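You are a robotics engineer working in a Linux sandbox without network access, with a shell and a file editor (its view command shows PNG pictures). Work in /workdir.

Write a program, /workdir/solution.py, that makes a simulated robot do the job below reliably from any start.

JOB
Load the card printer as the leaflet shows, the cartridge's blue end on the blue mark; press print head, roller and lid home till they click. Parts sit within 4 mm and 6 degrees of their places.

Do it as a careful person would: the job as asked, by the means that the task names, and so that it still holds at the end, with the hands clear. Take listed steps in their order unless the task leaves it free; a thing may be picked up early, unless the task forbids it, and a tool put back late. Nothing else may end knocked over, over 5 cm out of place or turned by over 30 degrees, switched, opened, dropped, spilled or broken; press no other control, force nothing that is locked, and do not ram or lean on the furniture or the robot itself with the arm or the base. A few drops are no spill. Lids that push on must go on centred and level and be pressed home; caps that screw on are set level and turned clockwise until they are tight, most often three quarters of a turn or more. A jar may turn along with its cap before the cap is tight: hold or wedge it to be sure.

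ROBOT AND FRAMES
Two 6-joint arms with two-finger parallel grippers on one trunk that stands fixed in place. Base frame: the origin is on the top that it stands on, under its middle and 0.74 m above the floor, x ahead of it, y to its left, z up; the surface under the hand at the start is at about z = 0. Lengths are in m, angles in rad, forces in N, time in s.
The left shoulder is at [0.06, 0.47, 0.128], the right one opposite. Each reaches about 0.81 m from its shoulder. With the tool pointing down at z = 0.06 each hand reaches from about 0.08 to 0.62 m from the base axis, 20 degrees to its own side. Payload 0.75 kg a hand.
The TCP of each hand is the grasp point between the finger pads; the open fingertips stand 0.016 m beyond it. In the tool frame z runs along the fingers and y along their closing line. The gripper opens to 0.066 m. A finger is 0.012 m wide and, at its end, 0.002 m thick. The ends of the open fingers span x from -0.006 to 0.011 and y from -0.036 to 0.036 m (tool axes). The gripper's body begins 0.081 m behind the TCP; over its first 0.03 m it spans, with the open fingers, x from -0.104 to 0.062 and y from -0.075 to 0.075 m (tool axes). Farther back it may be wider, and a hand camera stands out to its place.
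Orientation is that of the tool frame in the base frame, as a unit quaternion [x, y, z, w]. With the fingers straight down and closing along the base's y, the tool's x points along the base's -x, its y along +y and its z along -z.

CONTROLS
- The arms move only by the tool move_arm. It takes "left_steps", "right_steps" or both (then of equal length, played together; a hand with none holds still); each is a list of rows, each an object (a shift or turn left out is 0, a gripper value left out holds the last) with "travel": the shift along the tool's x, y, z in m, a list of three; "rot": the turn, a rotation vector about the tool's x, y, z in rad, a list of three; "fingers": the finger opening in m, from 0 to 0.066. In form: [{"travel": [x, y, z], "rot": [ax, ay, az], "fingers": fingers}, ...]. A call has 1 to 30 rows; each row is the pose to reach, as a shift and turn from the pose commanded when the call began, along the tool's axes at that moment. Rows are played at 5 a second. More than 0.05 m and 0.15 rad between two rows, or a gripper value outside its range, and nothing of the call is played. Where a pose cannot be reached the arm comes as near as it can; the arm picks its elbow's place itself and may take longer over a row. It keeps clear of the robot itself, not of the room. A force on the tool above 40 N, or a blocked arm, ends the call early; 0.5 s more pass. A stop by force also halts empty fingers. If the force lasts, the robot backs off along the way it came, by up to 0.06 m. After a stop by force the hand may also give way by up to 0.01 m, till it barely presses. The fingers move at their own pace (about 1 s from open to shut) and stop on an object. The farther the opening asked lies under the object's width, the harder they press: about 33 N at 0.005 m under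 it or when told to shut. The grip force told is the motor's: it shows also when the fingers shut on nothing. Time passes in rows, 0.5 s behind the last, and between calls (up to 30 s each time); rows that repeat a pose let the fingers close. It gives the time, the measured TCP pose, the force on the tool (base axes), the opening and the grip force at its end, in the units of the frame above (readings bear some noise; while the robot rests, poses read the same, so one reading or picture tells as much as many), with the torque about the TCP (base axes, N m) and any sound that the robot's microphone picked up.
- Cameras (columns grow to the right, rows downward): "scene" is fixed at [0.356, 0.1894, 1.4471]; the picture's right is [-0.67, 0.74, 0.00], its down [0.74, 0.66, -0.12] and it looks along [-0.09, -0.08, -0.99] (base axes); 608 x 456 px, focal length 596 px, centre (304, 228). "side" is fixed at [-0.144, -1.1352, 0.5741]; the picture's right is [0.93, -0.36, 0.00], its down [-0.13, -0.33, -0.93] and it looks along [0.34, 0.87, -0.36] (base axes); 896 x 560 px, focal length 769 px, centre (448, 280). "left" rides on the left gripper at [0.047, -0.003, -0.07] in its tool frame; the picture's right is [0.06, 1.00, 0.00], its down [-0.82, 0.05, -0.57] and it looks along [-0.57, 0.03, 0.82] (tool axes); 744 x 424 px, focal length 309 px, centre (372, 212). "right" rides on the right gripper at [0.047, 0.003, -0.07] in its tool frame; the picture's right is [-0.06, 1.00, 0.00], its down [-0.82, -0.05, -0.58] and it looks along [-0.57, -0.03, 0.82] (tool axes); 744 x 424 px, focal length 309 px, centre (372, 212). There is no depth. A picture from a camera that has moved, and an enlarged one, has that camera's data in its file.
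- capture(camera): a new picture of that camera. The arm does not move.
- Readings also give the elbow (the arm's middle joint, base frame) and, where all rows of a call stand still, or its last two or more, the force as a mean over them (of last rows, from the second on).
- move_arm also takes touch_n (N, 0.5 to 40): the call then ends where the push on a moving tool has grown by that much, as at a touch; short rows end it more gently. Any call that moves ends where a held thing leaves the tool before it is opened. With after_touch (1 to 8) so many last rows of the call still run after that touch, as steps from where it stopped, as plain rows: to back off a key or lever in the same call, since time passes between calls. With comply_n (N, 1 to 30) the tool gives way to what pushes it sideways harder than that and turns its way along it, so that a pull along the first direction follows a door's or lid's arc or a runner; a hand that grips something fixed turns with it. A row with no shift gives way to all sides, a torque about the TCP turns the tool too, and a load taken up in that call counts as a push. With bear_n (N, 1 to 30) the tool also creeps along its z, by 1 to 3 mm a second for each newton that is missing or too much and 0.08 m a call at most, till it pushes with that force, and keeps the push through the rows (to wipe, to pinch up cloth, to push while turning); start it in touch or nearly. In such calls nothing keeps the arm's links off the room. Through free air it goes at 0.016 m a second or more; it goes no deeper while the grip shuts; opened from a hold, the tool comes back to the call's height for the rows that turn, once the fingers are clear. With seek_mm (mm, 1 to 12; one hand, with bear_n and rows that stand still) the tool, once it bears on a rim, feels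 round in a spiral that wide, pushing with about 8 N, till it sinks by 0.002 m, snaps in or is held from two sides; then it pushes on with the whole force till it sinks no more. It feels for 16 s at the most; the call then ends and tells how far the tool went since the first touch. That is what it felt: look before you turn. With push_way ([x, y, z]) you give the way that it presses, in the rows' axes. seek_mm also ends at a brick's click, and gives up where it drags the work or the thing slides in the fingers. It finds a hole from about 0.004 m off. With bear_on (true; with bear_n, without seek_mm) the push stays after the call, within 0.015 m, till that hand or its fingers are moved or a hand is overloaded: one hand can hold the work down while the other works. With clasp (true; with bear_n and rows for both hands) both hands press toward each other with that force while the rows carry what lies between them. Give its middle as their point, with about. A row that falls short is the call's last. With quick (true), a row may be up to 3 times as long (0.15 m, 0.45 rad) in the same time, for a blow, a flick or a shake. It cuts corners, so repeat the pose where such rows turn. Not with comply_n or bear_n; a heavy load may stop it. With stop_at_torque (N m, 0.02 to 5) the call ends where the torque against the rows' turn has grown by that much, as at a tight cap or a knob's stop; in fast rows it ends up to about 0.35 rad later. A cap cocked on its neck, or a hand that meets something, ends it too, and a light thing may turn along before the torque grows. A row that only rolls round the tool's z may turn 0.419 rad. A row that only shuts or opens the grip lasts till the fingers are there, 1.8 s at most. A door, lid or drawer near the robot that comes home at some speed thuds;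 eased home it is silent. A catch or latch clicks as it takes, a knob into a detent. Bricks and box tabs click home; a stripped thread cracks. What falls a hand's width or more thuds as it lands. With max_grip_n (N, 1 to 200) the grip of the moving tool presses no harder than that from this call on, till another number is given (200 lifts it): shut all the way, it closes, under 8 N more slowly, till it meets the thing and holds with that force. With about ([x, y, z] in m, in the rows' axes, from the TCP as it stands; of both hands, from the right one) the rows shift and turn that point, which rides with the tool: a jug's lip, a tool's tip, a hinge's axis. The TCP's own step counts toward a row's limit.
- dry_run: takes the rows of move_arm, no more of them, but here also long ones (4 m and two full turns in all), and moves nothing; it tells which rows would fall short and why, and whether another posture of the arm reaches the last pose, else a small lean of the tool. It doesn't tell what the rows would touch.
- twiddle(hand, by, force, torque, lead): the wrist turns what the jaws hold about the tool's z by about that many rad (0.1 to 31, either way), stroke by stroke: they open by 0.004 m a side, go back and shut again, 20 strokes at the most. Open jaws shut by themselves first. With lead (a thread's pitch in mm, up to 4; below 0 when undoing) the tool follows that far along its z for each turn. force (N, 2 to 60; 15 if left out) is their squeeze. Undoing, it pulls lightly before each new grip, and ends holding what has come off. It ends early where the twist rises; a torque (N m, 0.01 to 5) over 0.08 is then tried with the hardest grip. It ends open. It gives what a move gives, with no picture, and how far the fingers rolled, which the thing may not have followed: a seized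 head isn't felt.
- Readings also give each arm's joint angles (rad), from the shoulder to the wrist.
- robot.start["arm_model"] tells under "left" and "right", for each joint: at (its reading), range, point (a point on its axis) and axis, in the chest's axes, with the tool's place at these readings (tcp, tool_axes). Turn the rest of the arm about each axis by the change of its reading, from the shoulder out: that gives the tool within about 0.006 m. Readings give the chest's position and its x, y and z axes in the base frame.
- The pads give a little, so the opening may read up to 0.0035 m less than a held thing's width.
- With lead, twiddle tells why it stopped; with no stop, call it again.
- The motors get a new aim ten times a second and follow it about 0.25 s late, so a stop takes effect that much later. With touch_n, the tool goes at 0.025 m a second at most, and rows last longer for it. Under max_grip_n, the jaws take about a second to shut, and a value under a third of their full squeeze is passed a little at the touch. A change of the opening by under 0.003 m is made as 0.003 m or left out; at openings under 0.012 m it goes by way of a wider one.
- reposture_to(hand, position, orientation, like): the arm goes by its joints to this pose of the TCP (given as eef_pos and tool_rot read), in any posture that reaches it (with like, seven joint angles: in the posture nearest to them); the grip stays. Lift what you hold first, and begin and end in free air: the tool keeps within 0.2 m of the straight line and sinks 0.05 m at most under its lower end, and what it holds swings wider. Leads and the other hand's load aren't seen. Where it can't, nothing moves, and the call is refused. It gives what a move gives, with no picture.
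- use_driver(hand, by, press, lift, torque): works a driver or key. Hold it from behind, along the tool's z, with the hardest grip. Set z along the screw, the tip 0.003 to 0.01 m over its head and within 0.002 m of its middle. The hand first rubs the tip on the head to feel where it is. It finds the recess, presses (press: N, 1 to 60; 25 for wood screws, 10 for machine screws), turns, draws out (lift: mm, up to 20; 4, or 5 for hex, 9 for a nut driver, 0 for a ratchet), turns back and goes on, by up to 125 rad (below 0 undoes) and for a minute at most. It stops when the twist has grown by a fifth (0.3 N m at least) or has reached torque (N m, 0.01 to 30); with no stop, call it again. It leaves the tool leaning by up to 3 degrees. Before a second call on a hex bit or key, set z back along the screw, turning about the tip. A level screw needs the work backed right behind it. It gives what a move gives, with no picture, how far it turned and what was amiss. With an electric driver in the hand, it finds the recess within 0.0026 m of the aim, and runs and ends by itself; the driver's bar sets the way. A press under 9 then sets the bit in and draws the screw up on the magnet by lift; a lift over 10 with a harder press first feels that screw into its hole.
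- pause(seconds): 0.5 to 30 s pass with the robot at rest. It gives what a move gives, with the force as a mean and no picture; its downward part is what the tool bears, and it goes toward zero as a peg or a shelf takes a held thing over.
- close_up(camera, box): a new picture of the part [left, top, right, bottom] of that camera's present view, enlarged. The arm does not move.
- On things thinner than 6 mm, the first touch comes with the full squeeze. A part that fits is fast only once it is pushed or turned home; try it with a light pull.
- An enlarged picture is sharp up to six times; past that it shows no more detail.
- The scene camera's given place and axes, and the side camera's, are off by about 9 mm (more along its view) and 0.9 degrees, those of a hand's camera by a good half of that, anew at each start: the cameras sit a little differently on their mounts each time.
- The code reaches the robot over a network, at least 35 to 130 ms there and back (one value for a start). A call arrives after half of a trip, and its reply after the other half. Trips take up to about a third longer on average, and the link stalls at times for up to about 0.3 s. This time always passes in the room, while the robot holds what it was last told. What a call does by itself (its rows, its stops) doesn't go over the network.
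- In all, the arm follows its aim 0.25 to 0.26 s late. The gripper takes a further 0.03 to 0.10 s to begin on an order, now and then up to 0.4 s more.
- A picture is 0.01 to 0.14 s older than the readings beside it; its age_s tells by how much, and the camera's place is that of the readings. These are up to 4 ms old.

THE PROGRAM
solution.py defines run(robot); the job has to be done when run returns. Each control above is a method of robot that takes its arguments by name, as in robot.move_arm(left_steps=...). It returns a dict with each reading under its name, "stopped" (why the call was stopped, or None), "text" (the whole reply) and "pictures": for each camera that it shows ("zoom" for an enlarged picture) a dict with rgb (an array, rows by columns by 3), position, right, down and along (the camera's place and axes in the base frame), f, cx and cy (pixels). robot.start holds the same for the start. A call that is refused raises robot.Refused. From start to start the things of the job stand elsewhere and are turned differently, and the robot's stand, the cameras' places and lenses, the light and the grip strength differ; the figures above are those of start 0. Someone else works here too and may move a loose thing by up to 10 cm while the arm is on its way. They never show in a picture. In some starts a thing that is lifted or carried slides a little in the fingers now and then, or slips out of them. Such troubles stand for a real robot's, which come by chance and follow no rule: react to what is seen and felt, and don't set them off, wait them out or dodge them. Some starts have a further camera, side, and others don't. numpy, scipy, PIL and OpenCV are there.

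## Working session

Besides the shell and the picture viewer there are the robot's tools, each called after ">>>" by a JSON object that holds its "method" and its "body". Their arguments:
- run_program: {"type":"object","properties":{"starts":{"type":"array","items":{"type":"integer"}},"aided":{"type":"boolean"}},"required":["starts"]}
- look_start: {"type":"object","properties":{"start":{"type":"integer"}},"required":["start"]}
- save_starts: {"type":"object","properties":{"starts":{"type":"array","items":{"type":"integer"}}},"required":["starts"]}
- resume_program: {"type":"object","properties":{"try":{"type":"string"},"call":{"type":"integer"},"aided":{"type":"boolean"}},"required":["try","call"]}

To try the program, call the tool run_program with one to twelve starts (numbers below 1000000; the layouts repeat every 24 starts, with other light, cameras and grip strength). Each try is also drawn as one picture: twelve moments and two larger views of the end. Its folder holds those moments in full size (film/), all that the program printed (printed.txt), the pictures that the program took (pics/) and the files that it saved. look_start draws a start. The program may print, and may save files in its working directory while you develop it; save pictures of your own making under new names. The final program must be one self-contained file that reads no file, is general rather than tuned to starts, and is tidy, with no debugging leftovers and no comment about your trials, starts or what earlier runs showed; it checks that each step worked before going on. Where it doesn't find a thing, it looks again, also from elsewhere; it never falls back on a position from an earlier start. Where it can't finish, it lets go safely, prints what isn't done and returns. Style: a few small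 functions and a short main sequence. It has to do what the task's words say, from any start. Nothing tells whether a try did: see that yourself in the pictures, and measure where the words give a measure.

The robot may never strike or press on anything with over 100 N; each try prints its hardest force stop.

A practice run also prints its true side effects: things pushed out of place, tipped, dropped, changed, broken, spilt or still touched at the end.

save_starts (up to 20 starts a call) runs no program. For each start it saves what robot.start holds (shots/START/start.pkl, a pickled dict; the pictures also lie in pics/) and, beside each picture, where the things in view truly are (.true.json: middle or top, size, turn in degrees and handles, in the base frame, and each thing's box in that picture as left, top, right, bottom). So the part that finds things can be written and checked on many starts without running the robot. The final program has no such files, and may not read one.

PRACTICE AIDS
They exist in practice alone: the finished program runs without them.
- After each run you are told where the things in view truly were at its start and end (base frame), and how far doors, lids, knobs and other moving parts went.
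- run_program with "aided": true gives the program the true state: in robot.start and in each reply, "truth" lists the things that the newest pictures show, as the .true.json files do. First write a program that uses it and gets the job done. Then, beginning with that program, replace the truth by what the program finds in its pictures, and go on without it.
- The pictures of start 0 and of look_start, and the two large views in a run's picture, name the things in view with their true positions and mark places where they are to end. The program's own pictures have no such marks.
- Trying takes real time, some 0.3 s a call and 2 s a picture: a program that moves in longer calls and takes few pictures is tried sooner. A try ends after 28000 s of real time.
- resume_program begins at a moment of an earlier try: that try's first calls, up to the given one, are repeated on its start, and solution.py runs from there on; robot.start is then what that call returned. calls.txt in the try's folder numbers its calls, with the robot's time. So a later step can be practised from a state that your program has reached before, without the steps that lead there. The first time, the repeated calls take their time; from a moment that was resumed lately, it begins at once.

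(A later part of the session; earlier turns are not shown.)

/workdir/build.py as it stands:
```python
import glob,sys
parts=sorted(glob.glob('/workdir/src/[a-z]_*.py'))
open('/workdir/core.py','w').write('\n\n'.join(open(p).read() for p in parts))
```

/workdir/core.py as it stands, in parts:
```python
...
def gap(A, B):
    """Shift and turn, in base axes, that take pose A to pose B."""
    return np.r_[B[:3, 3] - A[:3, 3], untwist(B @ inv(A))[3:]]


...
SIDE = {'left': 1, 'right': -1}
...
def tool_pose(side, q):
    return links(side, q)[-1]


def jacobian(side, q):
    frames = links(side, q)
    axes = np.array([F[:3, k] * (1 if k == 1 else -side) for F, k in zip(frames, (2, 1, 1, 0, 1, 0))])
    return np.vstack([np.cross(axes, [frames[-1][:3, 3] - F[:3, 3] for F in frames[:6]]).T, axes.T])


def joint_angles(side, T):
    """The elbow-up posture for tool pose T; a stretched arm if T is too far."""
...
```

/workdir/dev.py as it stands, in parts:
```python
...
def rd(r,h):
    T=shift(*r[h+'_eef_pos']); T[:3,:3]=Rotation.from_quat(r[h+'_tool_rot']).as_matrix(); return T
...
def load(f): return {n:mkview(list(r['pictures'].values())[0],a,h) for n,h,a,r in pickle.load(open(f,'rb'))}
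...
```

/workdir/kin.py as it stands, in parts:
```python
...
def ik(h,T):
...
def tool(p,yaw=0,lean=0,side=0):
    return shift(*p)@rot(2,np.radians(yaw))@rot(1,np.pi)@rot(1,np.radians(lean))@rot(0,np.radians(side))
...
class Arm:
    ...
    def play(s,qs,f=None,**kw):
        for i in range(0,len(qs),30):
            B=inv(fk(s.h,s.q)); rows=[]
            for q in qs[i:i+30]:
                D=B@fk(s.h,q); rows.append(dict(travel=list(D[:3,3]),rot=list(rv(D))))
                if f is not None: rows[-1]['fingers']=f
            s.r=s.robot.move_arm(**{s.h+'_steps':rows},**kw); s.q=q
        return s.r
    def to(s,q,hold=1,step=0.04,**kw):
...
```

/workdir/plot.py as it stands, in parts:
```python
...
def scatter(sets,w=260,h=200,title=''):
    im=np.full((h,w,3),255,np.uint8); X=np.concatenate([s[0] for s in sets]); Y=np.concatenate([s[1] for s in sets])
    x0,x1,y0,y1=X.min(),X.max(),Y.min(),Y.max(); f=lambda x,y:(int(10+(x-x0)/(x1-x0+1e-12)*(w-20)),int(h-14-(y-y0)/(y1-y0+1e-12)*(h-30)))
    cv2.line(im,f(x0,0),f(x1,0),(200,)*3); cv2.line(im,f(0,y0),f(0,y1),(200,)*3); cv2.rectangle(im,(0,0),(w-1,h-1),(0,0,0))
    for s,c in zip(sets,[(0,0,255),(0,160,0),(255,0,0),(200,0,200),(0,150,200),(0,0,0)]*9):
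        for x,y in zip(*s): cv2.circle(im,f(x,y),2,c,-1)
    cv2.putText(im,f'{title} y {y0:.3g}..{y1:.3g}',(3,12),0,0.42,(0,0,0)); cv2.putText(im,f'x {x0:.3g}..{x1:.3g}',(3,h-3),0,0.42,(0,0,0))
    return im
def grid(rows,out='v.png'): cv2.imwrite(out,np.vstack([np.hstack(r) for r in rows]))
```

View /workdir/v.png

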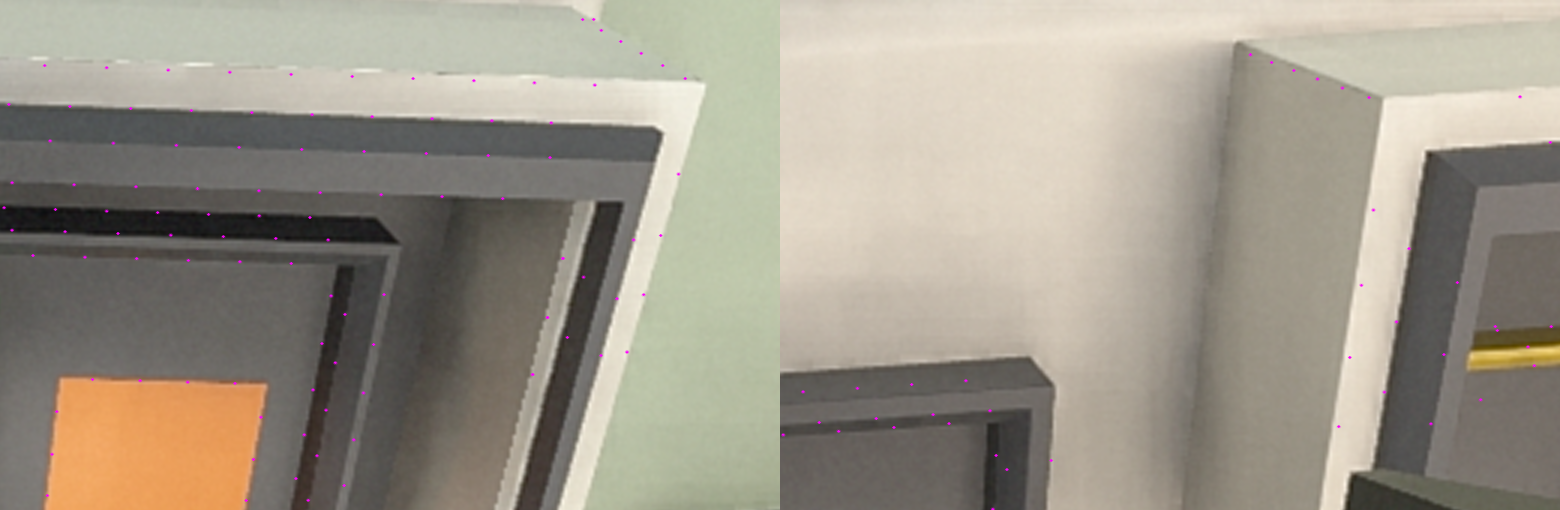

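View /workdir/start0/pics/000_scene.png

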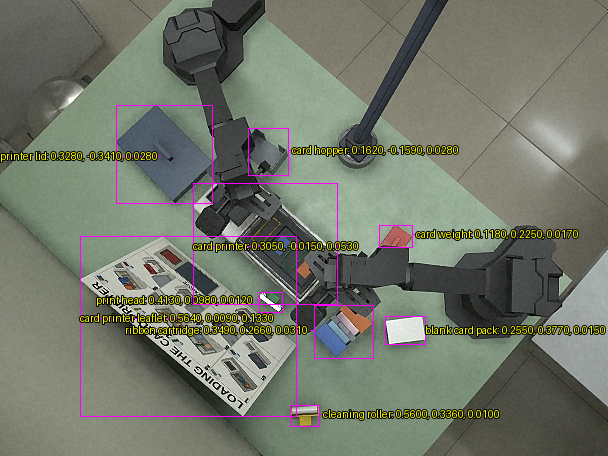

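View /workdir/start0/pics/000_side.png

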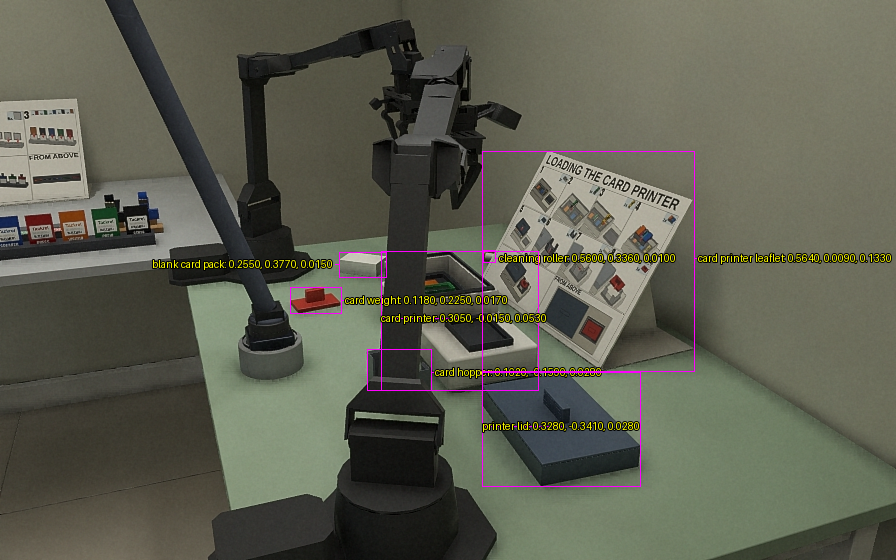

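```bash
cd /workdir; cat plot.py mont.py; cat > id1.py <<'E'
from dev import *
for f in ('mv1.pkl','mv2.pkl'):
    st,mv=pickle.load(open(f,'rb'))
    print(mv[3][2]['text'])
    for h in SIDE:
        E=[];Tq=[]
        for hh,qc,r,pic in mv:
            if hh!=h: continue
            q=np.delete(r[h+'_joint angles'],2); W=np.r_[r[h+'_mean force'] if h+'_mean force' in r else r[h+'_wrist_force'],r[h+'_moment']]
            E.append(qc-q); Tq.append(jacobian(SIDE[h],q).T@W)
        E=np.array(E);Tq=np.array(Tq)
        for j in range(6):
            A=np.c_[E[:,j],np.ones(len(E))]; c=np.linalg.lstsq(A,Tq[:,j],rcond=None)[0]
            print(f,h,j,'kp %.1f off %.2f res %.3f'%(c[0],c[1],np.std(Tq[:,j]-A@c)),'e pct',np.percentile(E[:,j],[0,10,50,90,100])*1e3)
E
python3 id1.py
```

```text
import cv2, numpy as np
def scatter(sets,w=260,h=200,title=''):
    im=np.full((h,w,3),255,np.uint8); X=np.concatenate([s[0] for s in sets]); Y=np.concatenate([s[1] for s in sets])
    x0,x1,y0,y1=X.min(),X.max(),Y.min(),Y.max(); f=lambda x,y:(int(10+(x-x0)/(x1-x0+1e-12)*(w-20)),int(h-14-(y-y0)/(y1-y0+1e-12)*(h-30)))
    cv2.line(im,f(x0,0),f(x1,0),(200,)*3); cv2.line(im,f(0,y0),f(0,y1),(200,)*3); cv2.rectangle(im,(0,0),(w-1,h-1),(0,0,0))
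    for s,c in zip(sets,[(0,0,255),(0,160,0),(255,0,0),(200,0,200),(0,150,200),(0,0,0)]*9):
        for x,y in zip(*s): cv2.circle(im,f(x,y),2,c,-1)
    cv2.putText(im,f'{title} y {y0:.3g}..{y1:.3g}',(3,12),0,0.42,(0,0,0)); cv2.putText(im,f'x {x0:.3g}..{x1:.3g}',(3,h-3),0,0.42,(0,0,0))
    return im
def grid(rows,out='v.png'): cv2.imwrite(out,np.vstack([np.hstack(r) for r in rows]))
import pickle, sys, cv2, numpy as np
def mont(ims,out,cols=2,labels=None,scale=1):
    h=max(i.shape[0] for i in ims); w=max(i.shape[1] for i in ims); rows=(len(ims)+cols-1)//cols
    W=np.zeros((h*rows,w*cols,3),np.uint8)
    for k,i in enumerate(ims):
        i=np.ascontiguousarray(i).copy()
        if labels: cv2.putText(i,labels[k],(5,18),0,0.6,(255,255,0),2)
        W[(k//cols)*h:(k//cols)*h+i.shape[0],(k%cols)*w:(k%cols)*w+i.shape[1]]=i
    if scale!=1: W=cv2.resize(W,None,fx=scale,fy=scale,interpolation=cv2.INTER_AREA)
    cv2.imwrite(out,W[...,::-1])
if __name__=='__main__':
    log=pickle.load(open(sys.argv[1],'rb')); d={n:list(r['pictures'].values())[0]['rgb'] for n,h,a,r in log}
    if len(sys.argv)==2: print(list(d))
    else: mont([d[n] for n in sys.argv[2:]],'v.png',labels=sys.argv[2:])
time: 10.6
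left_eef_pos: [0.312, -0.0028, 0.1728]
left_tool_rot: [0.003, 1.0, -0.023, -0.02]
left_wrist_force: [-1.1, 1.4, 1.9]
left_mean force: [-0.22, -0.15, 1.72]
left_moment: [0.0, -0.08, -0.01]
left_width: 0.0661
left_grip_force: 0.0
left_joint angles: [1.059, 0.686, 0.0, 0.719, 0.058, 1.717, 1.061]
left_elbow: [0.175, 0.2639, 0.3229]
right_eef_pos: [0.3015, -0.4488, 0.2454]
right_tool_rot: [-0.002, 1.0, 0.008, -0.002]
right_wrist_force: [4.7, 2.6, 2.5]
right_mean force: [4.85, 1.91, 2.68]
right_moment: [-0.05, 0.05, -0.07]
right_width: 0.0661
right_grip_force: 0.0
right_joint angles: [0.073, -0.382, 0.0, 1.897, 0.017, 1.628, 0.07]
right_elbow: [0.004, -0.474, 0.4289]
left joints allow a turn about the tool's z of: [4.014, -1.92]
chest position: [-0.0001, -0.0001, 0.1282]
chest axes: [[1.0, 0.0, 0.0], [0.0, 1.0, 0.0], [0.0, 0.0, 1.0]]
mv1.pkl left 0 kp -23.9 off -0.08 res 0.135 e pct [-15.43 -10.2   -2.12   3.47   8.77]
mv1.pkl left 1 kp -4.9 off 0.20 res 0.775 e pct [-35.83 -22.02  -5.55   6.21  11.75]
mv1.pkl left 2 kp -40.2 off 0.25 res 1.637 e pct [-12.66  -9.11   4.55  19.48  40.28]
mv1.pkl left 3 kp -8.1 off 0.06 res 0.109 e pct [-3.06  0.64  6.24 10.65 17.47]
mv1.pkl left 4 kp -21.2 off -0.14 res 1.282 e pct [-23.69 -13.8   -1.65   5.72   8.64]
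mv1.pkl left 5 kp -6.6 off -0.02 res 0.057 e pct [-18.44 -11.31  -2.66   5.3   13.6 ]
mv1.pkl right 0 kp -33.4 off 0.03 res 0.124 e pct [-10.1   -6.91  -3.05   6.8    9.17]
mv1.pkl right 1 kp -63.5 off 0.19 res 0.795 e pct [-21.17 -17.45   1.73  11.49  14.03]
mv1.pkl right 2 kp -109.6 off -0.36 res 1.262 e pct [-29.38 -16.6   -2.78   5.72  12.45]
mv1.pkl right 3 kp -4.5 off 0.03 res 0.101 e pct [-5.9  -4.66 -2.04  1.79  5.1 ]
mv1.pkl right 4 kp -58.4 off 0.11 res 0.889 e pct [-7.56 -2.02  3.28  8.41 11.6 ]
mv1.pkl right 5 kp -10.3 off 0.03 res 0.048 e pct [-12.73  -6.06   3.92  10.95  14.61]
time: 10.2
left_eef_pos: [0.3127, 0.0498, 0.1725]
left_tool_rot: [-0.002, 1.0, -0.017, -0.016]
left_wrist_force: [-2.9, 3.9, -0.9]
left_mean force: [-3.05, 4.02, -0.03]
left_moment: [0.03, -0.05, 0.0]
left_width: 0.066
left_grip_force: 0.1
left_joint angles: [1.011, 0.464, 0.0, 1.098, 0.047, 1.567, 1.014]
left_elbow: [0.1601, 0.3108, 0.37]
right_eef_pos: [0.3005, -0.4473, 0.2484]
right_tool_rot: [0.0, 1.0, 0.009, -0.003]
right_wrist_force: [5.1, 2.3, 3.3]
right_mean force: [5.24, 1.4, 3.16]
right_moment: [0.02, 0.14, -0.1]
right_width: 0.066
right_grip_force: 0.1
right_joint angles: [0.077, -0.384, 0.0, 1.89, 0.021, 1.639, 0.079]
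right_elbow: [0.003, -0.4741, 0.428]
left joints allow a turn about the tool's z of: [4.014, -1.92]
chest position: [-0.0, -0.0001, 0.1279]
chest axes: [[1.0, 0.0, 0.0], [0.0, 1.0, 0.0], [0.0, 0.0, 1.0]]
mv2.pkl left 0 kp -23.6 off -0.10 res 0.129 e pct [-15.43 -10.33  -4.47   1.39   5.26]
mv2.pkl left 1 kp -14.5 off 0.08 res 0.660 e pct [-35.59 -23.33  -6.56   4.16   8.82]
mv2.pkl left 2 kp -103.2 off 0.21 res 1.345 e pct [-16.78 -10.99   1.33  12.97  28.25]
mv2.pkl left 3 kp -6.9 off 0.09 res 0.105 e pct [ 2.65  5.54 11.14 15.31 19.08]
mv2.pkl left 4 kp -22.3 off -0.13 res 1.105 e pct [-17.6  -10.04  -0.61   4.25  12.7 ]
mv2.pkl left 5 kp -7.9 off -0.03 res 0.059 e pct [-18.76 -12.83  -2.99   7.03   9.85]
mv2.pkl right 0 kp -30.6 off 0.04 res 0.114 e pct [-7.26 -5.16 -0.01  3.42  7.9 ]
mv2.pkl right 1 kp -62.0 off 0.01 res 0.877 e pct [-20.32 -17.63  -1.82   9.68  13.25]
mv2.pkl right 2 kp -118.5 off 0.10 res 1.317 e pct [-15.52  -8.63  -0.8    9.72  17.39]
mv2.pkl right 3 kp -5.5 off 0.03 res 0.078 e pct [-6.31 -4.36 -1.09  2.59  7.89]
mv2.pkl right 4 kp -93.5 off 0.06 res 0.932 e pct [-8.68 -4.53  0.9   7.55  9.84]
mv2.pkl right 5 kp -10.8 off 0.03 res 0.051 e pct [-9.26 -6.    3.48 11.33 16.39]
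```

```bash
cd /workdir; cat > id2.py <<'E'
from dev import *
for f in ('mv1.pkl','mv2.pkl'):
    st,mv=pickle.load(open(f,'rb'))
    for seg in range(3):
        A=[];B=[];A2=[];B2=[]
        for h,qc,r,pic in mv[45*seg:45*seg+45]:
            q=np.delete(r[h+'_joint angles'],2); Ji=inv(jacobian(SIDE[h],q).T); e=qc-q
            A.append(np.c_[Ji[:3]*e,np.eye(3)]); B.append(r[h+'_mean force'])
            A2.append(np.c_[Ji[3:]*e,np.eye(3)]); B2.append(r[h+'_moment'])
        for A,B in ((A,B),(A2,B2)):
            A=np.vstack(A);B=np.concatenate(B); c=np.linalg.lstsq(A,B,rcond=None)[0]
            print(f,seg,c,'res',(B-A@c).reshape(-1,3).std(0),'std',B.reshape(-1,3).std(0))
E
python3 id2.py
```

```text
mv1.pkl 0 [-42.29 -74.68 -19.1  952.03 155.84  -3.38  -1.05   1.9    2.42] res [2.67 4.47 2.89] std [4.23 7.1  2.39]
mv1.pkl 0 [  3.95   0.76  -0.09  -6.85  -1.03 -10.64  -0.     0.03   0.  ] res [0.07 0.06 0.04] std [0.07 0.06 0.07]
mv1.pkl 1 [ -20.29  -81.9  -116.14  141.19   27.81   -4.85    0.6    -0.68   -0.18] res [0.78 1.86 0.72] std [1.23 3.6  2.02]
mv1.pkl 1 [  3.03  -0.12   3.15  -4.55 -10.78  -5.76   0.02   0.07  -0.03] res [0.07 0.04 0.06] std [0.07 0.05 0.07]
mv1.pkl 2 [-32.36 -57.79 -68.38 -25.77 154.25 -10.43   0.35   0.73  -1.19] res [1.82 2.52 1.76] std [2.87 3.73 2.57]
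mv1.pkl 2 [ -0.29   1.91   0.43 -12.03  -4.    -8.1   -0.02  -0.02  -0.02] res [0.07 0.06 0.05] std [0.07 0.07 0.08]
mv2.pkl 0 [-28.2  -59.61 -54.14 -26.72 160.21   5.68  -1.43   2.45   0.98] res [2.16 3.2  2.17] std [3.76 5.7  2.11]
mv2.pkl 0 [  9.26   1.09   2.13  -8.28  -3.58 -10.53  -0.03   0.06  -0.01] res [0.06 0.05 0.05] std [0.06 0.06 0.08]
mv2.pkl 1 [ -27.2   -94.32 -108.07   10.76   36.21   -5.76    0.84   -0.19    0.57] res [0.62 1.48 0.7 ] std [1.16 3.37 1.86]
mv2.pkl 1 [ 3.87 -1.98  4.4  -5.76 -6.11 -6.81 -0.03  0.1  -0.05] res [0.08 0.05 0.06] std [0.08 0.05 0.08]
mv2.pkl 2 [-31.33 -62.71 -64.49 -62.74 165.63  -6.37  -0.74  -0.92  -1.11] res [1.59 2.34 1.79] std [2.9  4.25 2.48]
mv2.pkl 2 [-3.86  2.64  2.23 -7.06 -2.04 -9.24 -0.   -0.01 -0.03] res [0.08 0.07 0.05] std [0.09 0.07 0.09]
```

```bash
cd /workdir; cat > id2.py <<'E'
from dev import *
for f in ('mv1.pkl','mv2.pkl'):
    st,mv=pickle.load(open(f,'rb'))
    for seg in range(3):
      for lam in (0,):
        A=[];B=[];A2=[];B2=[]
        for h,qc,r,pic in mv[45*seg:45*seg+45]:
            q=np.delete(r[h+'_joint angles'],2); J=jacobian(SIDE[h],q); Ji=np.linalg.pinv(J[:3].T); e=qc-q
            A.append(np.c_[Ji*e,np.eye(3)]); B.append(r[h+'_mean force'])
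        A=np.vstack(A);B=np.concatenate(B); c=np.linalg.lstsq(A,B,rcond=None)[0]
        print(f,seg,c,'res',(B-A@c).reshape(-1,3).std(0),'std',B.reshape(-1,3).std(0))
st,mv=pickle.load(open('mv1.pkl','rb'))
for h,qc,r,pic in mv[:20]:
    q=np.delete(r[h+'_joint angles'],2); J=jacobian(SIDE[h],q)
    print((qc-q)*1e3,J.T@np.r_[r[h+'_mean force'],r[h+'_moment']],r[h+'_mean force'],r[h+'_moment'])
E
python3 id2.py
```

```text
mv1.pkl 0 [ -46.91 -168.98 -188.1    82.92 -372.35   -0.      1.83   -2.47    1.35] res [2.84 4.78 3.54] std [4.23 7.1  2.39]
mv1.pkl 1 [ -34.08  -72.08 -250.97  -36.68   14.94   -0.      0.12   -0.84   -0.18] res [0.84 1.97 0.9 ] std [1.23 3.6  2.02]
mv1.pkl 2 [ -46.71 -114.54 -196.4    -2.77 -280.16    0.     -0.13   -0.1     0.58] res [1.48 2.1  1.95] std [2.87 3.73 2.57]
mv2.pkl 0 [ -35.21  -80.11 -261.16    0.23 -322.81   -0.      0.35   -0.18   -0.2 ] res [1.9  2.84 2.33] std [3.76 5.7  2.11]
mv2.pkl 1 [ -47.44  -79.16 -237.27  -29.27  -43.88   -0.      0.29   -0.68    0.88] res [0.65 1.63 1.15] std [1.16 3.37 1.86]
mv2.pkl 2 [ -46.1  -125.37 -208.94   -7.86 -257.82   -0.     -0.71   -0.96    0.27] res [1.5  2.21 2.27] std [2.9  4.25 2.48]
[  5.18 -30.88  40.28   4.72 -17.47   4.1 ] [ 0.06 -1.15 -2.02 -0.05 -1.54 -0.06] [4.11, -7.04, 2.99] [0.11, -0.01, -0.06]
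[  1.83 -22.92  31.83   2.94 -23.69   1.09] [-0.09  1.24  2.11  0.03  1.67 -0.06] [-3.63, 6.95, -2.78] [0.06, 0.1, -0.06]
[ -4.67 -23.69  27.6    2.45 -16.77  -0.07] [0.17 0.98 1.5  0.05 1.14 0.07] [-2.99, 4.3, -2.08] [0.1, 0.01, 0.07]
[-3.25 -6.21 19.21  3.49 -5.3   3.5 ] [ 0.15 -0.96 -0.56  0.   -0.05 -0.01] [-0.22, -0.15, 1.72] [0.0, -0.08, -0.01]
[  1.6  -12.42  19.28   2.9  -12.54   1.78] [-0.31  0.98  2.12 -0.18  1.87 -0.08] [-3.55, 8.18, -2.38] [0.08, 0.02, -0.08]
[ -3.45 -11.15  16.49   6.96 -10.93   1.33] [ 0.2   1.08  2.4  -0.02  2.1  -0.1 ] [-5.0, 8.96, -2.76] [0.05, -0.01, -0.1]
[ -2.21 -35.83  35.58   4.2  -20.02   3.24] [-0.05 -0.93 -3.11 -0.03 -2.91 -0.07] [7.63, -12.83, 2.93] [0.1, -0.03, -0.07]
[ -0.06 -22.26  14.76   7.55  -9.78   0.04] [-0.48 -0.6  -2.44 -0.07 -2.38 -0.07] [6.54, -9.57, 1.74] [-0.11, 0.02, -0.06]
[  3.44 -15.66   7.54   1.49  -5.81   3.61] [-0.26 -1.02 -2.89 -0.   -2.52 -0.11] [6.94, -11.05, 2.89] [0.03, 0.09, -0.11]
[ -0.25 -14.81 -11.04   3.32  -4.65  -3.3 ] [ 0.21  0.31 -1.44  0.17 -1.74  0.08] [4.37, -8.07, 0.16] [0.05, 0.1, 0.08]
[ -5.48 -20.63   5.36   5.4   -0.73  -9.5 ] [ 0.03 -0.97 -3.29  0.1  -3.08  0.07] [7.76, -12.73, 2.56] [-0.12, -0.01, 0.07]
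[  2.43 -14.01   7.52  -0.35 -10.34  -2.67] [-0.01  0.21 -0.52  0.03 -0.75  0.02] [1.72, -2.75, -0.37] [-0.1, -0.03, 0.02]
[  0.52 -18.08   6.06  -0.42  -2.13   6.51] [-0.07 -0.84 -3.1  -0.04 -2.88 -0.02] [7.2, -12.24, 2.47] [-0.08, 0.03, -0.02]
[ 1.11 -3.8   8.32  6.18 -8.93 -6.68] [-0.21  0.75  1.4   0.03  1.11  0.08] [-2.38, 4.54, -1.61] [0.06, 0.08, 0.09]
[-5.28 -3.59 13.23  6.89 -9.59  4.21] [ 0.03  0.71  2.06  0.04  1.85 -0.07] [-4.39, 7.73, -1.8] [0.08, 0.03, -0.06]
[-2.22  2.96 -0.92  3.9  -8.12  4.29] [-0.11  1.59  3.14 -0.03  2.51 -0.06] [-6.51, 11.31, -4.13] [-0.04, -0.05, -0.06]
[ -0.28  -2.96 -10.02   0.68  -1.08   7.05] [-0.03  1.61  2.46  0.06  1.74 -0.1 ] [-4.61, 7.9, -3.88] [-0.06, 0.0, -0.1]
[-1.11 -6.72 -5.65 -1.93  0.58  4.26] [ 0.05  0.22 -0.06  0.07 -0.18 -0.06] [0.63, -1.01, -0.21] [0.02, 0.09, -0.05]
[ -2.59 -21.99  -1.39   6.92   1.23  -5.47] [ 0.21  0.16 -1.65  0.05 -1.96  0.07] [4.98, -8.63, 0.51] [0.04, -0.02, 0.07]
[  3.74 -19.36   4.66   3.99  -5.58  10.49] [-0.33  0.23 -1.44 -0.19 -1.8  -0.08] [5.3, -6.86, 0.11] [-0.04, -0.09, -0.08]
```

```bash
cd /workdir; cat > solution.py <<'E'
import sys, os, pickle, time, numpy as np
sys.path.insert(0,'/workdir')
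from kin import *
def run(robot):
    A={h:Arm(robot,h) for h in SIDE}; log=[]
    A['right'].to(tool([0.3,-0.45,0.25])); a=A['left']
    for tag,p in (('near',[0.3,0.3,0.2]),('far',[0.34,0.02,0.19])):
        q0=ik('left',tool(p)); a.to(q0,hold=3)
        for j in range(6):
            for d in list(range(3,25,3))+list(range(21,-25,-3))+list(range(-21,1,3)):
                q=q0.copy(); q[j]+=d*1.3e-3; r=a.play([q]); log.append((tag,j,q,r))
    for k in range(3):
        for p in ([0.3,0.3,0.2],[0.34,0.02,0.19],[0.2,0.2,0.3]):
            T=tool(p,yaw=20*k); r=robot.reposture_to(hand='left',position=list(T[:3,3]),orientation=list(Rot.from_matrix(T[:3,:3]).as_quat()))
            log.append(('rep',k,ik('left',T),r)); r=robot.pause(seconds=2); log.append(('rep_p',k,ik('left',T),r))
    print(log[-2][3]['text'])
    pickle.dump(log,open('log.pkl','wb'))
E
```

```text
(no output)
```

>>> {"method": "run_program", "body": {"starts": [1], "aided": true}}

```text
start 1: the program ran to its end; ended at 380 s after 405 calls; force stops 0; side effects: none; picture: runs/008_start1/film.png
truly, at the start (base frame, m): ribbon cartridge middle [0.411, 0.225, 0.031], turned -83.0 degrees; card hopper middle [0.188, -0.2, 0.028], turned 140.0 degrees; blank card pack middle [0.167, 0.267, 0.015], turned 108.0 degrees; card weight middle [0.323, 0.387, 0.017], turned 88.0 degrees; print head middle [0.171, 0.147, 0.012], turned 83.0 degrees; cleaning roller middle [0.184, -0.05, 0.01], turned -40.0 degrees; printer lid middle [0.487, -0.388, 0.028], turned 79.0 degrees; card printer middle [0.355, -0.065, 0.053], turned -90.0 degrees; card printer leaflet middle [0.605, -0.036, 0.133], turned -87.0 degrees
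truly, at the end (base frame, m): ribbon cartridge middle [0.411, 0.225, 0.031], turned -83.0 degrees; card hopper middle [0.188, -0.2, 0.028], turned 140.0 degrees; blank card pack middle [0.167, 0.267, 0.015], turned 108.0 degrees; card weight middle [0.323, 0.387, 0.017], turned 88.0 degrees; print head middle [0.171, 0.147, 0.012], turned 83.0 degrees; cleaning roller middle [0.184, -0.05, 0.01], turned -40.0 degrees; printer lid middle [0.487, -0.388, 0.028], turned 79.0 degrees; card printer middle [0.355, -0.065, 0.053], turned -90.0 degrees
time: 377.4
left_eef_pos: [0.2032, 0.1977, 0.2936]
left_tool_rot: [-0.342, 0.94, 0.011, -0.001]
left_wrist_force: [3.9, -4.6, 3.6]
left_moment: [0.05, 0.02, -0.07]
left_width: 0.0661
left_grip_force: 0.1
left_joint angles: [1.087, -0.136, 0.0, 1.506, 0.0, 1.794, 1.784]
left_elbow: [0.068, 0.454, 0.433]
right_eef_pos: [0.3015, -0.4489, 0.2455]
right_tool_rot: [-0.002, 1.0, 0.01, -0.001]
right_wrist_force: [5.0, 0.3, 3.5]
right_moment: [-0.03, 0.09, -0.1]
right_width: 0.0661
right_grip_force: 0.0
right_joint angles: [0.072, -0.382, 0.0, 1.897, 0.019, 1.628, 0.068]
right_elbow: [0.0031, -0.4739, 0.429]
chest position: [-0.0001, -0.0001, 0.1282]
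chest axes: [[1.0, 0.0, 0.0], [0.0, 1.0, 0.0], [0.0, 0.0, 1.0]]
```

```bash
cd /workdir; cat > id3.py <<'E'
from dev import *
from plot import *
L=pickle.load(open('runs/008_start1/log.pkl','rb')); rows=[]
for tag in ('near','far'):
    row=[]
    for j in range(6):
        S=[(q[j],np.delete(r['left_joint angles'],2)[j]) for t,jj,q,r in L if t==tag and jj==j]; S=np.array(S); q0=S[-1,0]
        row.append(scatter([((S[a:b,0]-q0)*1e3,(S[a:b,1]-q0)*1e3) for a,b in((0,8),(8,24),(24,32))],title=f'{tag}{j}'))
        print(tag,j,np.round((S[:,0]-S[:,1])*1e3).astype(int))
    rows.append(row)
grid(rows)
for t,k,q,r in L:
    if t.startswith('rep'): print(t,(q-np.delete(r['left_joint angles'],2))*1e3,gap(tool_pose(1,q),rd(r,'left'))*U,r['time'])
E
rm -f v.png; python3 id3.py
```

```text
near 0 [-1  3  5  5  4  6  7  8  5  1 -3  2 -2 -6 -7 -2 -1  1 -2 -1 -2  0  1 -1  3  7 11  9  8 11  8  7]
near 1 [  7  11  14   9  13   7   9   8   4   0  -4  -8  -7  -7 -11  -9 -10  -5  -6 -10  -8 -11  -8 -11  -4   0   4   6  10   5   8  12]
near 2 [  0  -1   3   7   7  10   5   7   3  -1  -5  -7 -11  -6  -7  -6  -4  -4  -4  -7  -9  -9 -10  -7  -3   1   5   6   4   1   3   5]
near 3 [ -1  -8  -5  -1  -4   0  -6  -2  -6 -10 -11  -3  -7  -8 -12  -5  -9 -13  -7 -11  -8  -7 -11  -5  -6  -2  -4  -6  -2  -3  -6  -2]
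near 4 [11  5  5  6  6  9  9 11  7  3  5  1  0  0  1  6  4  6  2  1  1  4  0 -3  1  0  4  5  9  9  8  7]
near 5 [  6  10  14  11   4   8  10  13  10   6   2  -2   0  -4  -8   2   1  -1  -1  -5  -9  -7 -11   0   4   7   9  13  15   9  10   7]
far 0 [  4   3   1   4   4   5   4   3  -1  -4  -6 -10  -9  -3  -5  -7  -6  -6  -5  -3  -3  -6  -4  -5   1   5   4   4   5   4   5   5]
far 1 [-18 -16 -12 -10  -6 -12 -15 -16 -20 -24 -29 -33 -31 -28 -31 -35 -37 -41 -43 -45 -36 -38 -42 -38 -34 -28 -26 -21 -17 -13 -12 -12]
far 2 [20 19 23 15 17 23 29 33 29 42 19 15  9 14 34 32 49 41 27 24 39 39 21 22 19 11 22 22 27 31 33 21]
far 3 [ 7  6  3  7  5  4  8 12  8  4  0  4  0 -1 -1 -2  5  1 -3  5  1 -2  3  0  4  1  4  8  7  6 10  9]
far 4 [ -6  -7  -5  -3  -8  -5  -3   8   0  -7 -15  -5  -9 -21 -11 -14  -9  -8  -9 -16 -12 -24 -13 -24 -14  -9  -6  -9  -5  -1 -12 -10]
far 5 [  4   8   8   7  11  10   6  10   6   3  -1  -1  -2  -6 -10 -11  -2  -5  -7 -10  -2  -6  -6 -10  -6  -2   2   6   4   8   6   5]
rep [ -4.7  -18.25  -1.65  -0.     0.49   0.3 ] [-0.4  -1.4  -5.8   0.57  0.8  -0.34] 341.4
rep_p [ -4.7  -18.25  -1.65  -0.     0.49   2.3 ] [-0.4  -1.4  -6.1   0.57  0.8  -0.34] 344.0
rep [  3.2  -13.91  -9.86  -2.    -4.63   5.2 ] [  0.2    2.1  -10.     1.26   0.92  -0.11] 346.3
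rep_p [  3.2  -13.91  -7.86  -2.    -4.63   5.2 ] [ 0.3   2.   -9.8   1.26  0.92 -0.11] 348.9
rep [  6.44 -23.86   4.92  -2.    -3.48   6.44] [ 3.5  -2.   -6.4   1.15  0.69  0.11] 350.7
rep_p [  6.44 -21.86   0.92  -2.    -3.48   5.44] [ 2.6  -1.6  -6.9   1.15  0.69  0.11] 353.4
rep [ -4.7  -22.25   1.35  -0.    -4.51  -3.64] [-0.1  -1.6  -5.6   0.74  1.06  0.04] 354.8
rep_p [ -4.7  -22.25   1.35  -0.    -2.51  -3.64] [-0.2  -1.6  -5.9   0.74  1.06  0.04] 357.4
rep [  3.2  -11.91 -12.86  -2.     0.37   7.26] [ 0.8   2.4  -9.9   1.25  0.8  -0.08] 359.6
rep_p [  3.2  -14.91  -6.86  -2.    -2.63   5.26] [ 1.1   1.9  -9.9   1.25  0.8  -0.08] 362.3
rep [  6.44 -19.86   0.92  -2.    -1.48   6.51] [ 2.7  -1.7  -6.3   1.07  0.54  0.04] 364.1
rep_p [  5.44 -19.86  -1.08  -2.    -1.48   5.51] [ 2.3  -1.5  -6.5   1.07  0.54  0.04] 366.7
rep [ -4.7  -20.25   1.35   2.    -6.51  -1.57] [-0.2  -1.   -5.4   0.84  1.04 -0.23] 368.1
rep_p [ -4.7  -20.25  -1.65   2.    -0.51  -1.57] [-0.2  -0.7  -6.3   0.92  0.82 -0.23] 370.7
rep [  2.2  -13.91 -11.86  -0.    -0.63   5.33] [ 0.2   1.5  -9.5   1.21  0.69 -0.23] 373.0
rep_p [  2.2  -13.91  -7.86  -0.    -0.63   5.33] [ 0.4   1.3  -9.6   1.21  0.69 -0.23] 375.6
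rep [  5.44 -23.86   2.92  -0.    -1.48   6.58] [ 3.2  -2.3  -6.4   1.14  0.54 -0.01] 377.4
rep_p [  3.44 -19.86  -1.08  -0.    -1.48   5.58] [ 2.3  -2.   -6.5   1.14  0.54 -0.01] 380.1
```

View /workdir/v.png

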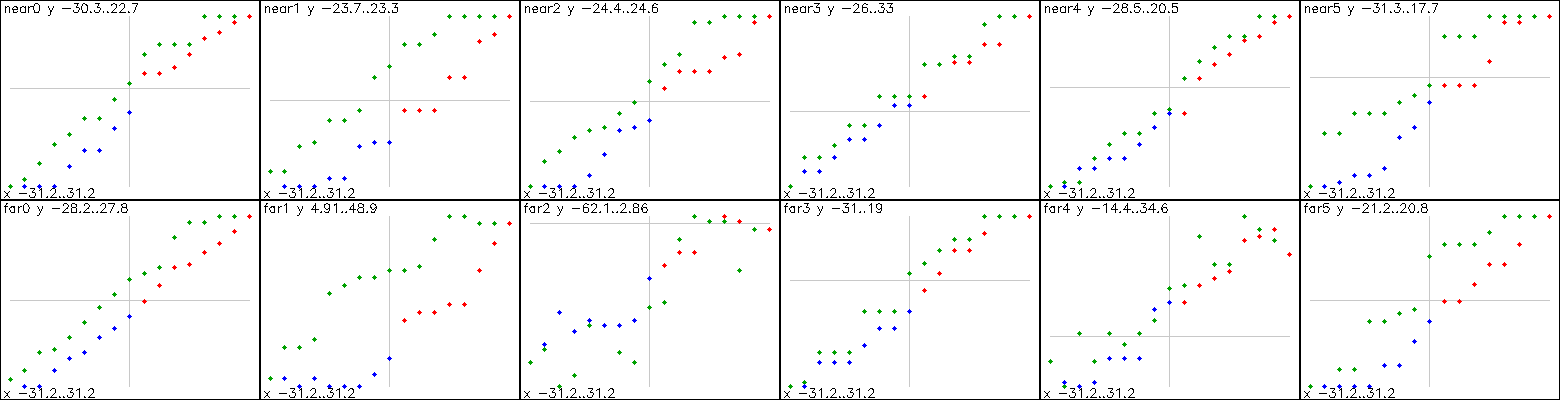

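```bash
cd /workdir; cat > solution.py <<'E'
import sys, os, pickle, time, numpy as np
sys.path.insert(0,'/workdir')
from kin import *
def run(robot):
    A={h:Arm(robot,h) for h in SIDE}; log=[]; rng=np.random.default_rng(1)
    A['right'].to(tool([0.3,-0.45,0.25])); a=A['left']
    P=np.array([25,-35,-30,20,-20,30])*1e-3
    pats={'lin3':[P,P,P*.66,P*.33,0*P,0*P],'step':[P,P,0*P,0*P],'big':[2*P,2*P,P*1.5,P,P*.5,0*P,0*P],
          'dith4':[P*k for k in (.8,.8,-.65,-.65,.5,.5,-.4,-.4,.3,.3,-.2,-.2,.1,.1,0,0)],
          'dith2':[P*k for k in (1,-1,.9,-.8,.7,-.6,.5,-.4,.3,-.2,.1,0,0)],
          'dith2s':[P*k for k in (.6,-.6,.6,-.55,.5,-.45,.4,-.35,.3,-.25,.2,-.1,0,0)],'none':[0*P,0*P]}
    for tag,p in (('near',[0.3,0.3,0.17]),('far',[0.33,0.0,0.17])):
        T=tool(p); robot.reposture_to(hand='left',position=list(T[:3,3]),orientation=list(Rot.from_matrix(T[:3,:3]).as_quat())); a.q=ik('left',T)
        for n,pat in pats.items():
            for k in range(14):
                q=ik('left',tool(p+rng.uniform(-.004,.004,3))); r=a.play([q+d for d in pat]); log.append((tag,n,q,r))
    pickle.dump(log,open('log.pkl','wb'))
E
cat > id4.py <<'E'
from dev import *
import sys
L=pickle.load(open(sys.argv[1]+'/log.pkl','rb'))
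for key in dict.fromkeys((t,n) for t,n,q,r in L):
    E=np.array([gap(tool_pose(1,q),rd(r,'left'))*U for t,n,q,r in L if (t,n)==key])
    Q=np.array([(q-joint_angles(1,rd(r,'left')))*1e3 for t,n,q,r in L if (t,n)==key])
    print('%-5s %-7s'%key,'mean',E.mean(0),'std',E.std(0),'| q',Q.mean(0).round(),Q.std(0).round(1))
E
```

```text
(no output)
```

>>> {"method": "run_program", "body": {"starts": [1,2], "aided": true}}

```text
start 1: the program crashed; ended at 51 s after 31 calls; force stops 0; side effects: none; picture: runs/009_start1/film.png
truly, at the start (base frame, m): ribbon cartridge middle [0.411, 0.225, 0.031], turned -83.0 degrees; card hopper middle [0.188, -0.2, 0.028], turned 140.0 degrees; blank card pack middle [0.167, 0.267, 0.015], turned 108.0 degrees; card weight middle [0.323, 0.387, 0.017], turned 88.0 degrees; print head middle [0.171, 0.147, 0.012], turned 83.0 degrees; cleaning roller middle [0.184, -0.05, 0.01], turned -40.0 degrees; printer lid middle [0.487, -0.388, 0.028], turned 79.0 degrees; card printer middle [0.355, -0.065, 0.053], turned -90.0 degrees; card printer leaflet middle [0.605, -0.036, 0.133], turned -87.0 degrees
truly, at the end (base frame, m): ribbon cartridge middle [0.411, 0.225, 0.031], turned -83.0 degrees; card hopper middle [0.188, -0.2, 0.028], turned 140.0 degrees; blank card pack middle [0.167, 0.267, 0.015], turned 108.0 degrees; card weight middle [0.323, 0.387, 0.017], turned 88.0 degrees; print head middle [0.171, 0.147, 0.012], turned 83.0 degrees; cleaning roller middle [0.184, -0.05, 0.01], turned -40.0 degrees; printer lid middle [0.487, -0.388, 0.028], turned 79.0 degrees; card printer middle [0.355, -0.065, 0.053], turned -90.0 degrees
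Traceback (most recent call last):
  File "solution.py", line 16, in run
    q=ik('left',tool(p+rng.uniform(-.004,.004,3))); r=a.play([q+d for d in pat]); log.append((tag,n,q,r))
                                                      ~~~~~~^^^^^^^^^^^^^^^^^^^^
  File "/workdir/kin.py", line 52, in play
    s.r=s.robot.move_arm(**{s.h+'_steps':rows},**kw); s.q=q
        ~~~~~~~~~~~~~~~~^^^^^^^^^^^^^^^^^^^^^^^^^^^^
Refused: row 1 steps farther than a row can; nothing moved

start 2: the program crashed; ended at 48 s after 31 calls; force stops 0; side effects: none; picture: runs/009_start2/film.png
truly, at the start (base frame, m): ribbon cartridge middle [0.417, 0.221, 0.031], turned 7.0 degrees; card hopper middle [0.112, -0.141, 0.028], turned -85.0 degrees; blank card pack middle [0.358, 0.446, 0.015], turned -148.0 degrees; card weight middle [0.615, 0.306, 0.017], turned -121.0 degrees; print head middle [0.31, 0.283, 0.012], turned -173.0 degrees; cleaning roller middle [0.222, 0.247, 0.01], turned 93.0 degrees; printer lid middle [0.402, -0.4, 0.028], turned 98.0 degrees; card printer middle [0.355, -0.015, 0.053], turned -90.0 degrees; card printer leaflet middle [0.612, -0.014, 0.133], turned -92.0 degrees
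truly, at the end (base frame, m): ribbon cartridge middle [0.417, 0.221, 0.031], turned 7.0 degrees; card hopper middle [0.112, -0.141, 0.028], turned -85.0 degrees; blank card pack middle [0.358, 0.446, 0.015], turned -148.0 degrees; card weight middle [0.615, 0.306, 0.017], turned -121.0 degrees; print head middle [0.31, 0.283, 0.012], turned -173.0 degrees; cleaning roller middle [0.222, 0.247, 0.01], turned 93.0 degrees; printer lid middle [0.402, -0.4, 0.028], turned 98.0 degrees; card printer middle [0.355, -0.015, 0.053], turned -90.0 degrees; card printer leaflet middle [0.612, -0.014, 0.133], turned -92.0 degrees
Traceback (most recent call last):
  File "solution.py", line 16, in run
    q=ik('left',tool(p+rng.uniform(-.004,.004,3))); r=a.play([q+d for d in pat]); log.append((tag,n,q,r))
                                                      ~~~~~~^^^^^^^^^^^^^^^^^^^^
  File "/workdir/kin.py", line 52, in play
    s.r=s.robot.move_arm(**{s.h+'_steps':rows},**kw); s.q=q
        ~~~~~~~~~~~~~~~~^^^^^^^^^^^^^^^^^^^^^^^^^^^^
Refused: row 1 steps farther than a row can; nothing moved
```

```bash
cd /workdir; sed -i "s/'big':\[2\*P,2\*P,/'big':[P,2*P,2*P,/; s/(1,-1,.9,-.8,.7,-.6,.5,-.4,.3,-.2,.1,0,0)/(.7,-.7,.7,-.7,.7,-.6,.5,-.4,.3,-.2,.1,0,0)/; s/(.8,.8,-.65,-.65/(.7,.7,-.65,-.65/; s/(.6,-.6,.6,-.55,.5,-.45,.4,-.35,.3,-.25,.2,-.1,0,0)/(.5,.5,-.45,-.45,.4,.4,-.35,-.35,.3,.3,-.25,-.25,.2,.2,-.15,-.15,.1,.1,0,0)/" solution.py
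```

```text
(no output)
```

>>> {"method": "run_program", "body": {"starts": [1], "aided": true}}

```text
start 1: the program ran to its end; ended at 521 s after 199 calls; force stops 0; side effects: none; picture: runs/010_start1/film.png
truly, at the start (base frame, m): ribbon cartridge middle [0.411, 0.225, 0.031], turned -83.0 degrees; card hopper middle [0.188, -0.2, 0.028], turned 140.0 degrees; blank card pack middle [0.167, 0.267, 0.015], turned 108.0 degrees; card weight middle [0.323, 0.387, 0.017], turned 88.0 degrees; print head middle [0.171, 0.147, 0.012], turned 83.0 degrees; cleaning roller middle [0.184, -0.05, 0.01], turned -40.0 degrees; printer lid middle [0.487, -0.388, 0.028], turned 79.0 degrees; card printer middle [0.355, -0.065, 0.053], turned -90.0 degrees; card printer leaflet middle [0.605, -0.036, 0.133], turned -87.0 degrees
truly, at the end (base frame, m): ribbon cartridge middle [0.411, 0.225, 0.031], turned -83.0 degrees; card hopper middle [0.188, -0.2, 0.028], turned 140.0 degrees; blank card pack middle [0.167, 0.267, 0.015], turned 108.0 degrees; card weight middle [0.323, 0.387, 0.017], turned 88.0 degrees; print head middle [0.171, 0.147, 0.012], turned 83.0 degrees; cleaning roller middle [0.184, -0.05, 0.01], turned -40.0 degrees; printer lid middle [0.487, -0.388, 0.028], turned 79.0 degrees; card printer middle [0.355, -0.065, 0.053], turned -90.0 degrees; card printer leaflet middle [0.605, -0.036, 0.133], turned -87.0 degrees
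```

```bash
cd /workdir; python3 id4.py runs/010_start1
```

```text
near  lin3    mean [-1.26 -0.57 -1.51  0.08  0.3  -0.02] std [0.56 1.1  0.78 0.19 0.1  0.14] | q [-3. -2. -3. -2.  0. -2.] [3.  2.6 3.4 2.8 2.4 3.2]
near  step    mean [-2.32  0.62 -1.65  0.1   0.29 -0.01] std [0.72 1.42 1.34 0.1  0.1  0.15] | q [-2.  3. -8. -2.  0. -1.] [3.6 3.7 5.1 1.7 4.6 3.5]
near  big     mean [-1.63 -0.95 -1.62  0.07  0.31 -0.04] std [0.85 0.9  0.8  0.11 0.09 0.19] | q [-4. -2. -3. -2.  0. -3.] [2.8 2.9 2.9 1.6 3.6 3.4]
near  dith4   mean [-1.87  0.99 -6.1   0.63  0.88 -0.07] std [1.01 0.56 1.2  0.11 0.18 0.13] | q [ -1. -10. -11.   0.   2.   0.] [3.1 3.5 4.  1.5 3.4 3.2]
near  dith2   mean [-1.69  1.62 -6.13  0.57  0.89 -0.02] std [0.8  0.99 0.76 0.11 0.12 0.06] | q [  2.  -9. -12.  -1.   3.   2.] [3.  2.5 3.2 1.7 2.7 2.7]
near  dith2s  mean [-1.78  1.44 -5.91  0.58  0.88 -0.  ] std [0.66 1.03 0.66 0.07 0.13 0.15] | q [  1.  -9. -11.  -1.   2.   1.] [2.7 3.  2.7 1.2 3.1 3. ]
near  none    mean [-2.18  2.05 -6.46  0.7   0.88 -0.13] std [1.8  0.81 1.74 0.16 0.23 0.04] | q [  1.  -8. -14.   1.   3.   3.] [3.9 5.6 6.1 0.7 2.  3.8]
far   lin3    mean [-2.52 -0.56 -8.65  0.85  0.63 -0.01] std [0.68 0.83 2.84 0.36 0.17 0.15] | q [ -4.  -9. -13.  -2.   4.  -4.] [ 1.3  6.5 12.5  1.7  7.2  2.6]
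far   step    mean [-2.45  0.29 -8.12  0.78  0.55  0.06] std [1.3  1.33 2.34 0.31 0.18 0.1 ] | q [ -3.  -1. -26.  -2.  11.  -4.] [ 2.3 12.3 21.4  1.4 11.   2.5]
far   big     mean [-2.34 -1.01 -7.82  0.73  0.45 -0.09] std [1.54 0.97 1.66 0.3  0.16 0.12] | q [ -4.  -9. -10.  -1.   4.  -3.] [ 2.7 10.1 18.5  1.2 10.   2.9]
far   dith4   mean [ -0.84   0.14 -16.29   1.68   1.05  -0.02] std [0.93 1.24 3.14 0.33 0.14 0.1 ] | q [ -1. -25.  -9.  -1.  -0.  -1.] [ 1.7  9.2 14.4  1.7  6.6  1.9]
far   dith2   mean [ -0.13   0.77 -16.26   1.62   0.98  -0.05] std [1.34 1.02 4.05 0.32 0.19 0.16] | q [  1. -21. -16.  -1.   5.   1.] [2.3 8.3 9.9 1.9 6.3 2.1]
far   dith2s  mean [ -0.05   0.51 -15.99   1.58   0.98   0.  ] std [1.06 1.17 4.1  0.33 0.21 0.09] | q [  1. -23. -13.  -1.   3.   1.] [ 1.5 11.1 19.3  1.9  9.7  1.9]
far   none    mean [ -0.35   0.61 -15.32   1.64   1.13   0.12] std [1.86 1.52 5.33 0.39 0.22 0.03] | q [  1. -25.  -6.  -3.  -3.  -2.] [ 3.9 13.3 10.3  0.8  3.9  4. ]
```

```bash
cd /workdir; cat > id5.py <<'E'
from dev import *
from plot import *
import sys
L=pickle.load(open(sys.argv[1]+'/log.pkl','rb'))
E=np.array([gap(tool_pose(1,q),rd(r,'left'))*U for t,n,q,r in L]); i=np.arange(len(E))
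grid([[scatter([(i[k:k+14],E[k:k+14,j]) for k in range(0,len(E),14)],w=520,title=str(j)) for j in js] for js in ((0,1,2),(3,4,5))])
print({r['stopped'] for t,n,q,r in L}); 
for t,n,q,r in L:
    x=[l for l in r['text'].split('\n') if not l.startswith(('left','right','time','chest'))]
    if x: print(t,n,x)
print(np.diff([r['time'] for t,n,q,r in L])[::7])
E
rm -f v.png; python3 id5.py runs/010_start1 | head -20
```

```text
{None}
[1.9 1.8 1.5 1.5 2.2 2.2 3.9 3.8 3.3 3.3 4.6 4.6 1.1 1.  1.8 1.9 1.4 1.5 2.3 2.3 3.9 3.8 3.2 3.2 4.7 4.7 1.  1. ]
```

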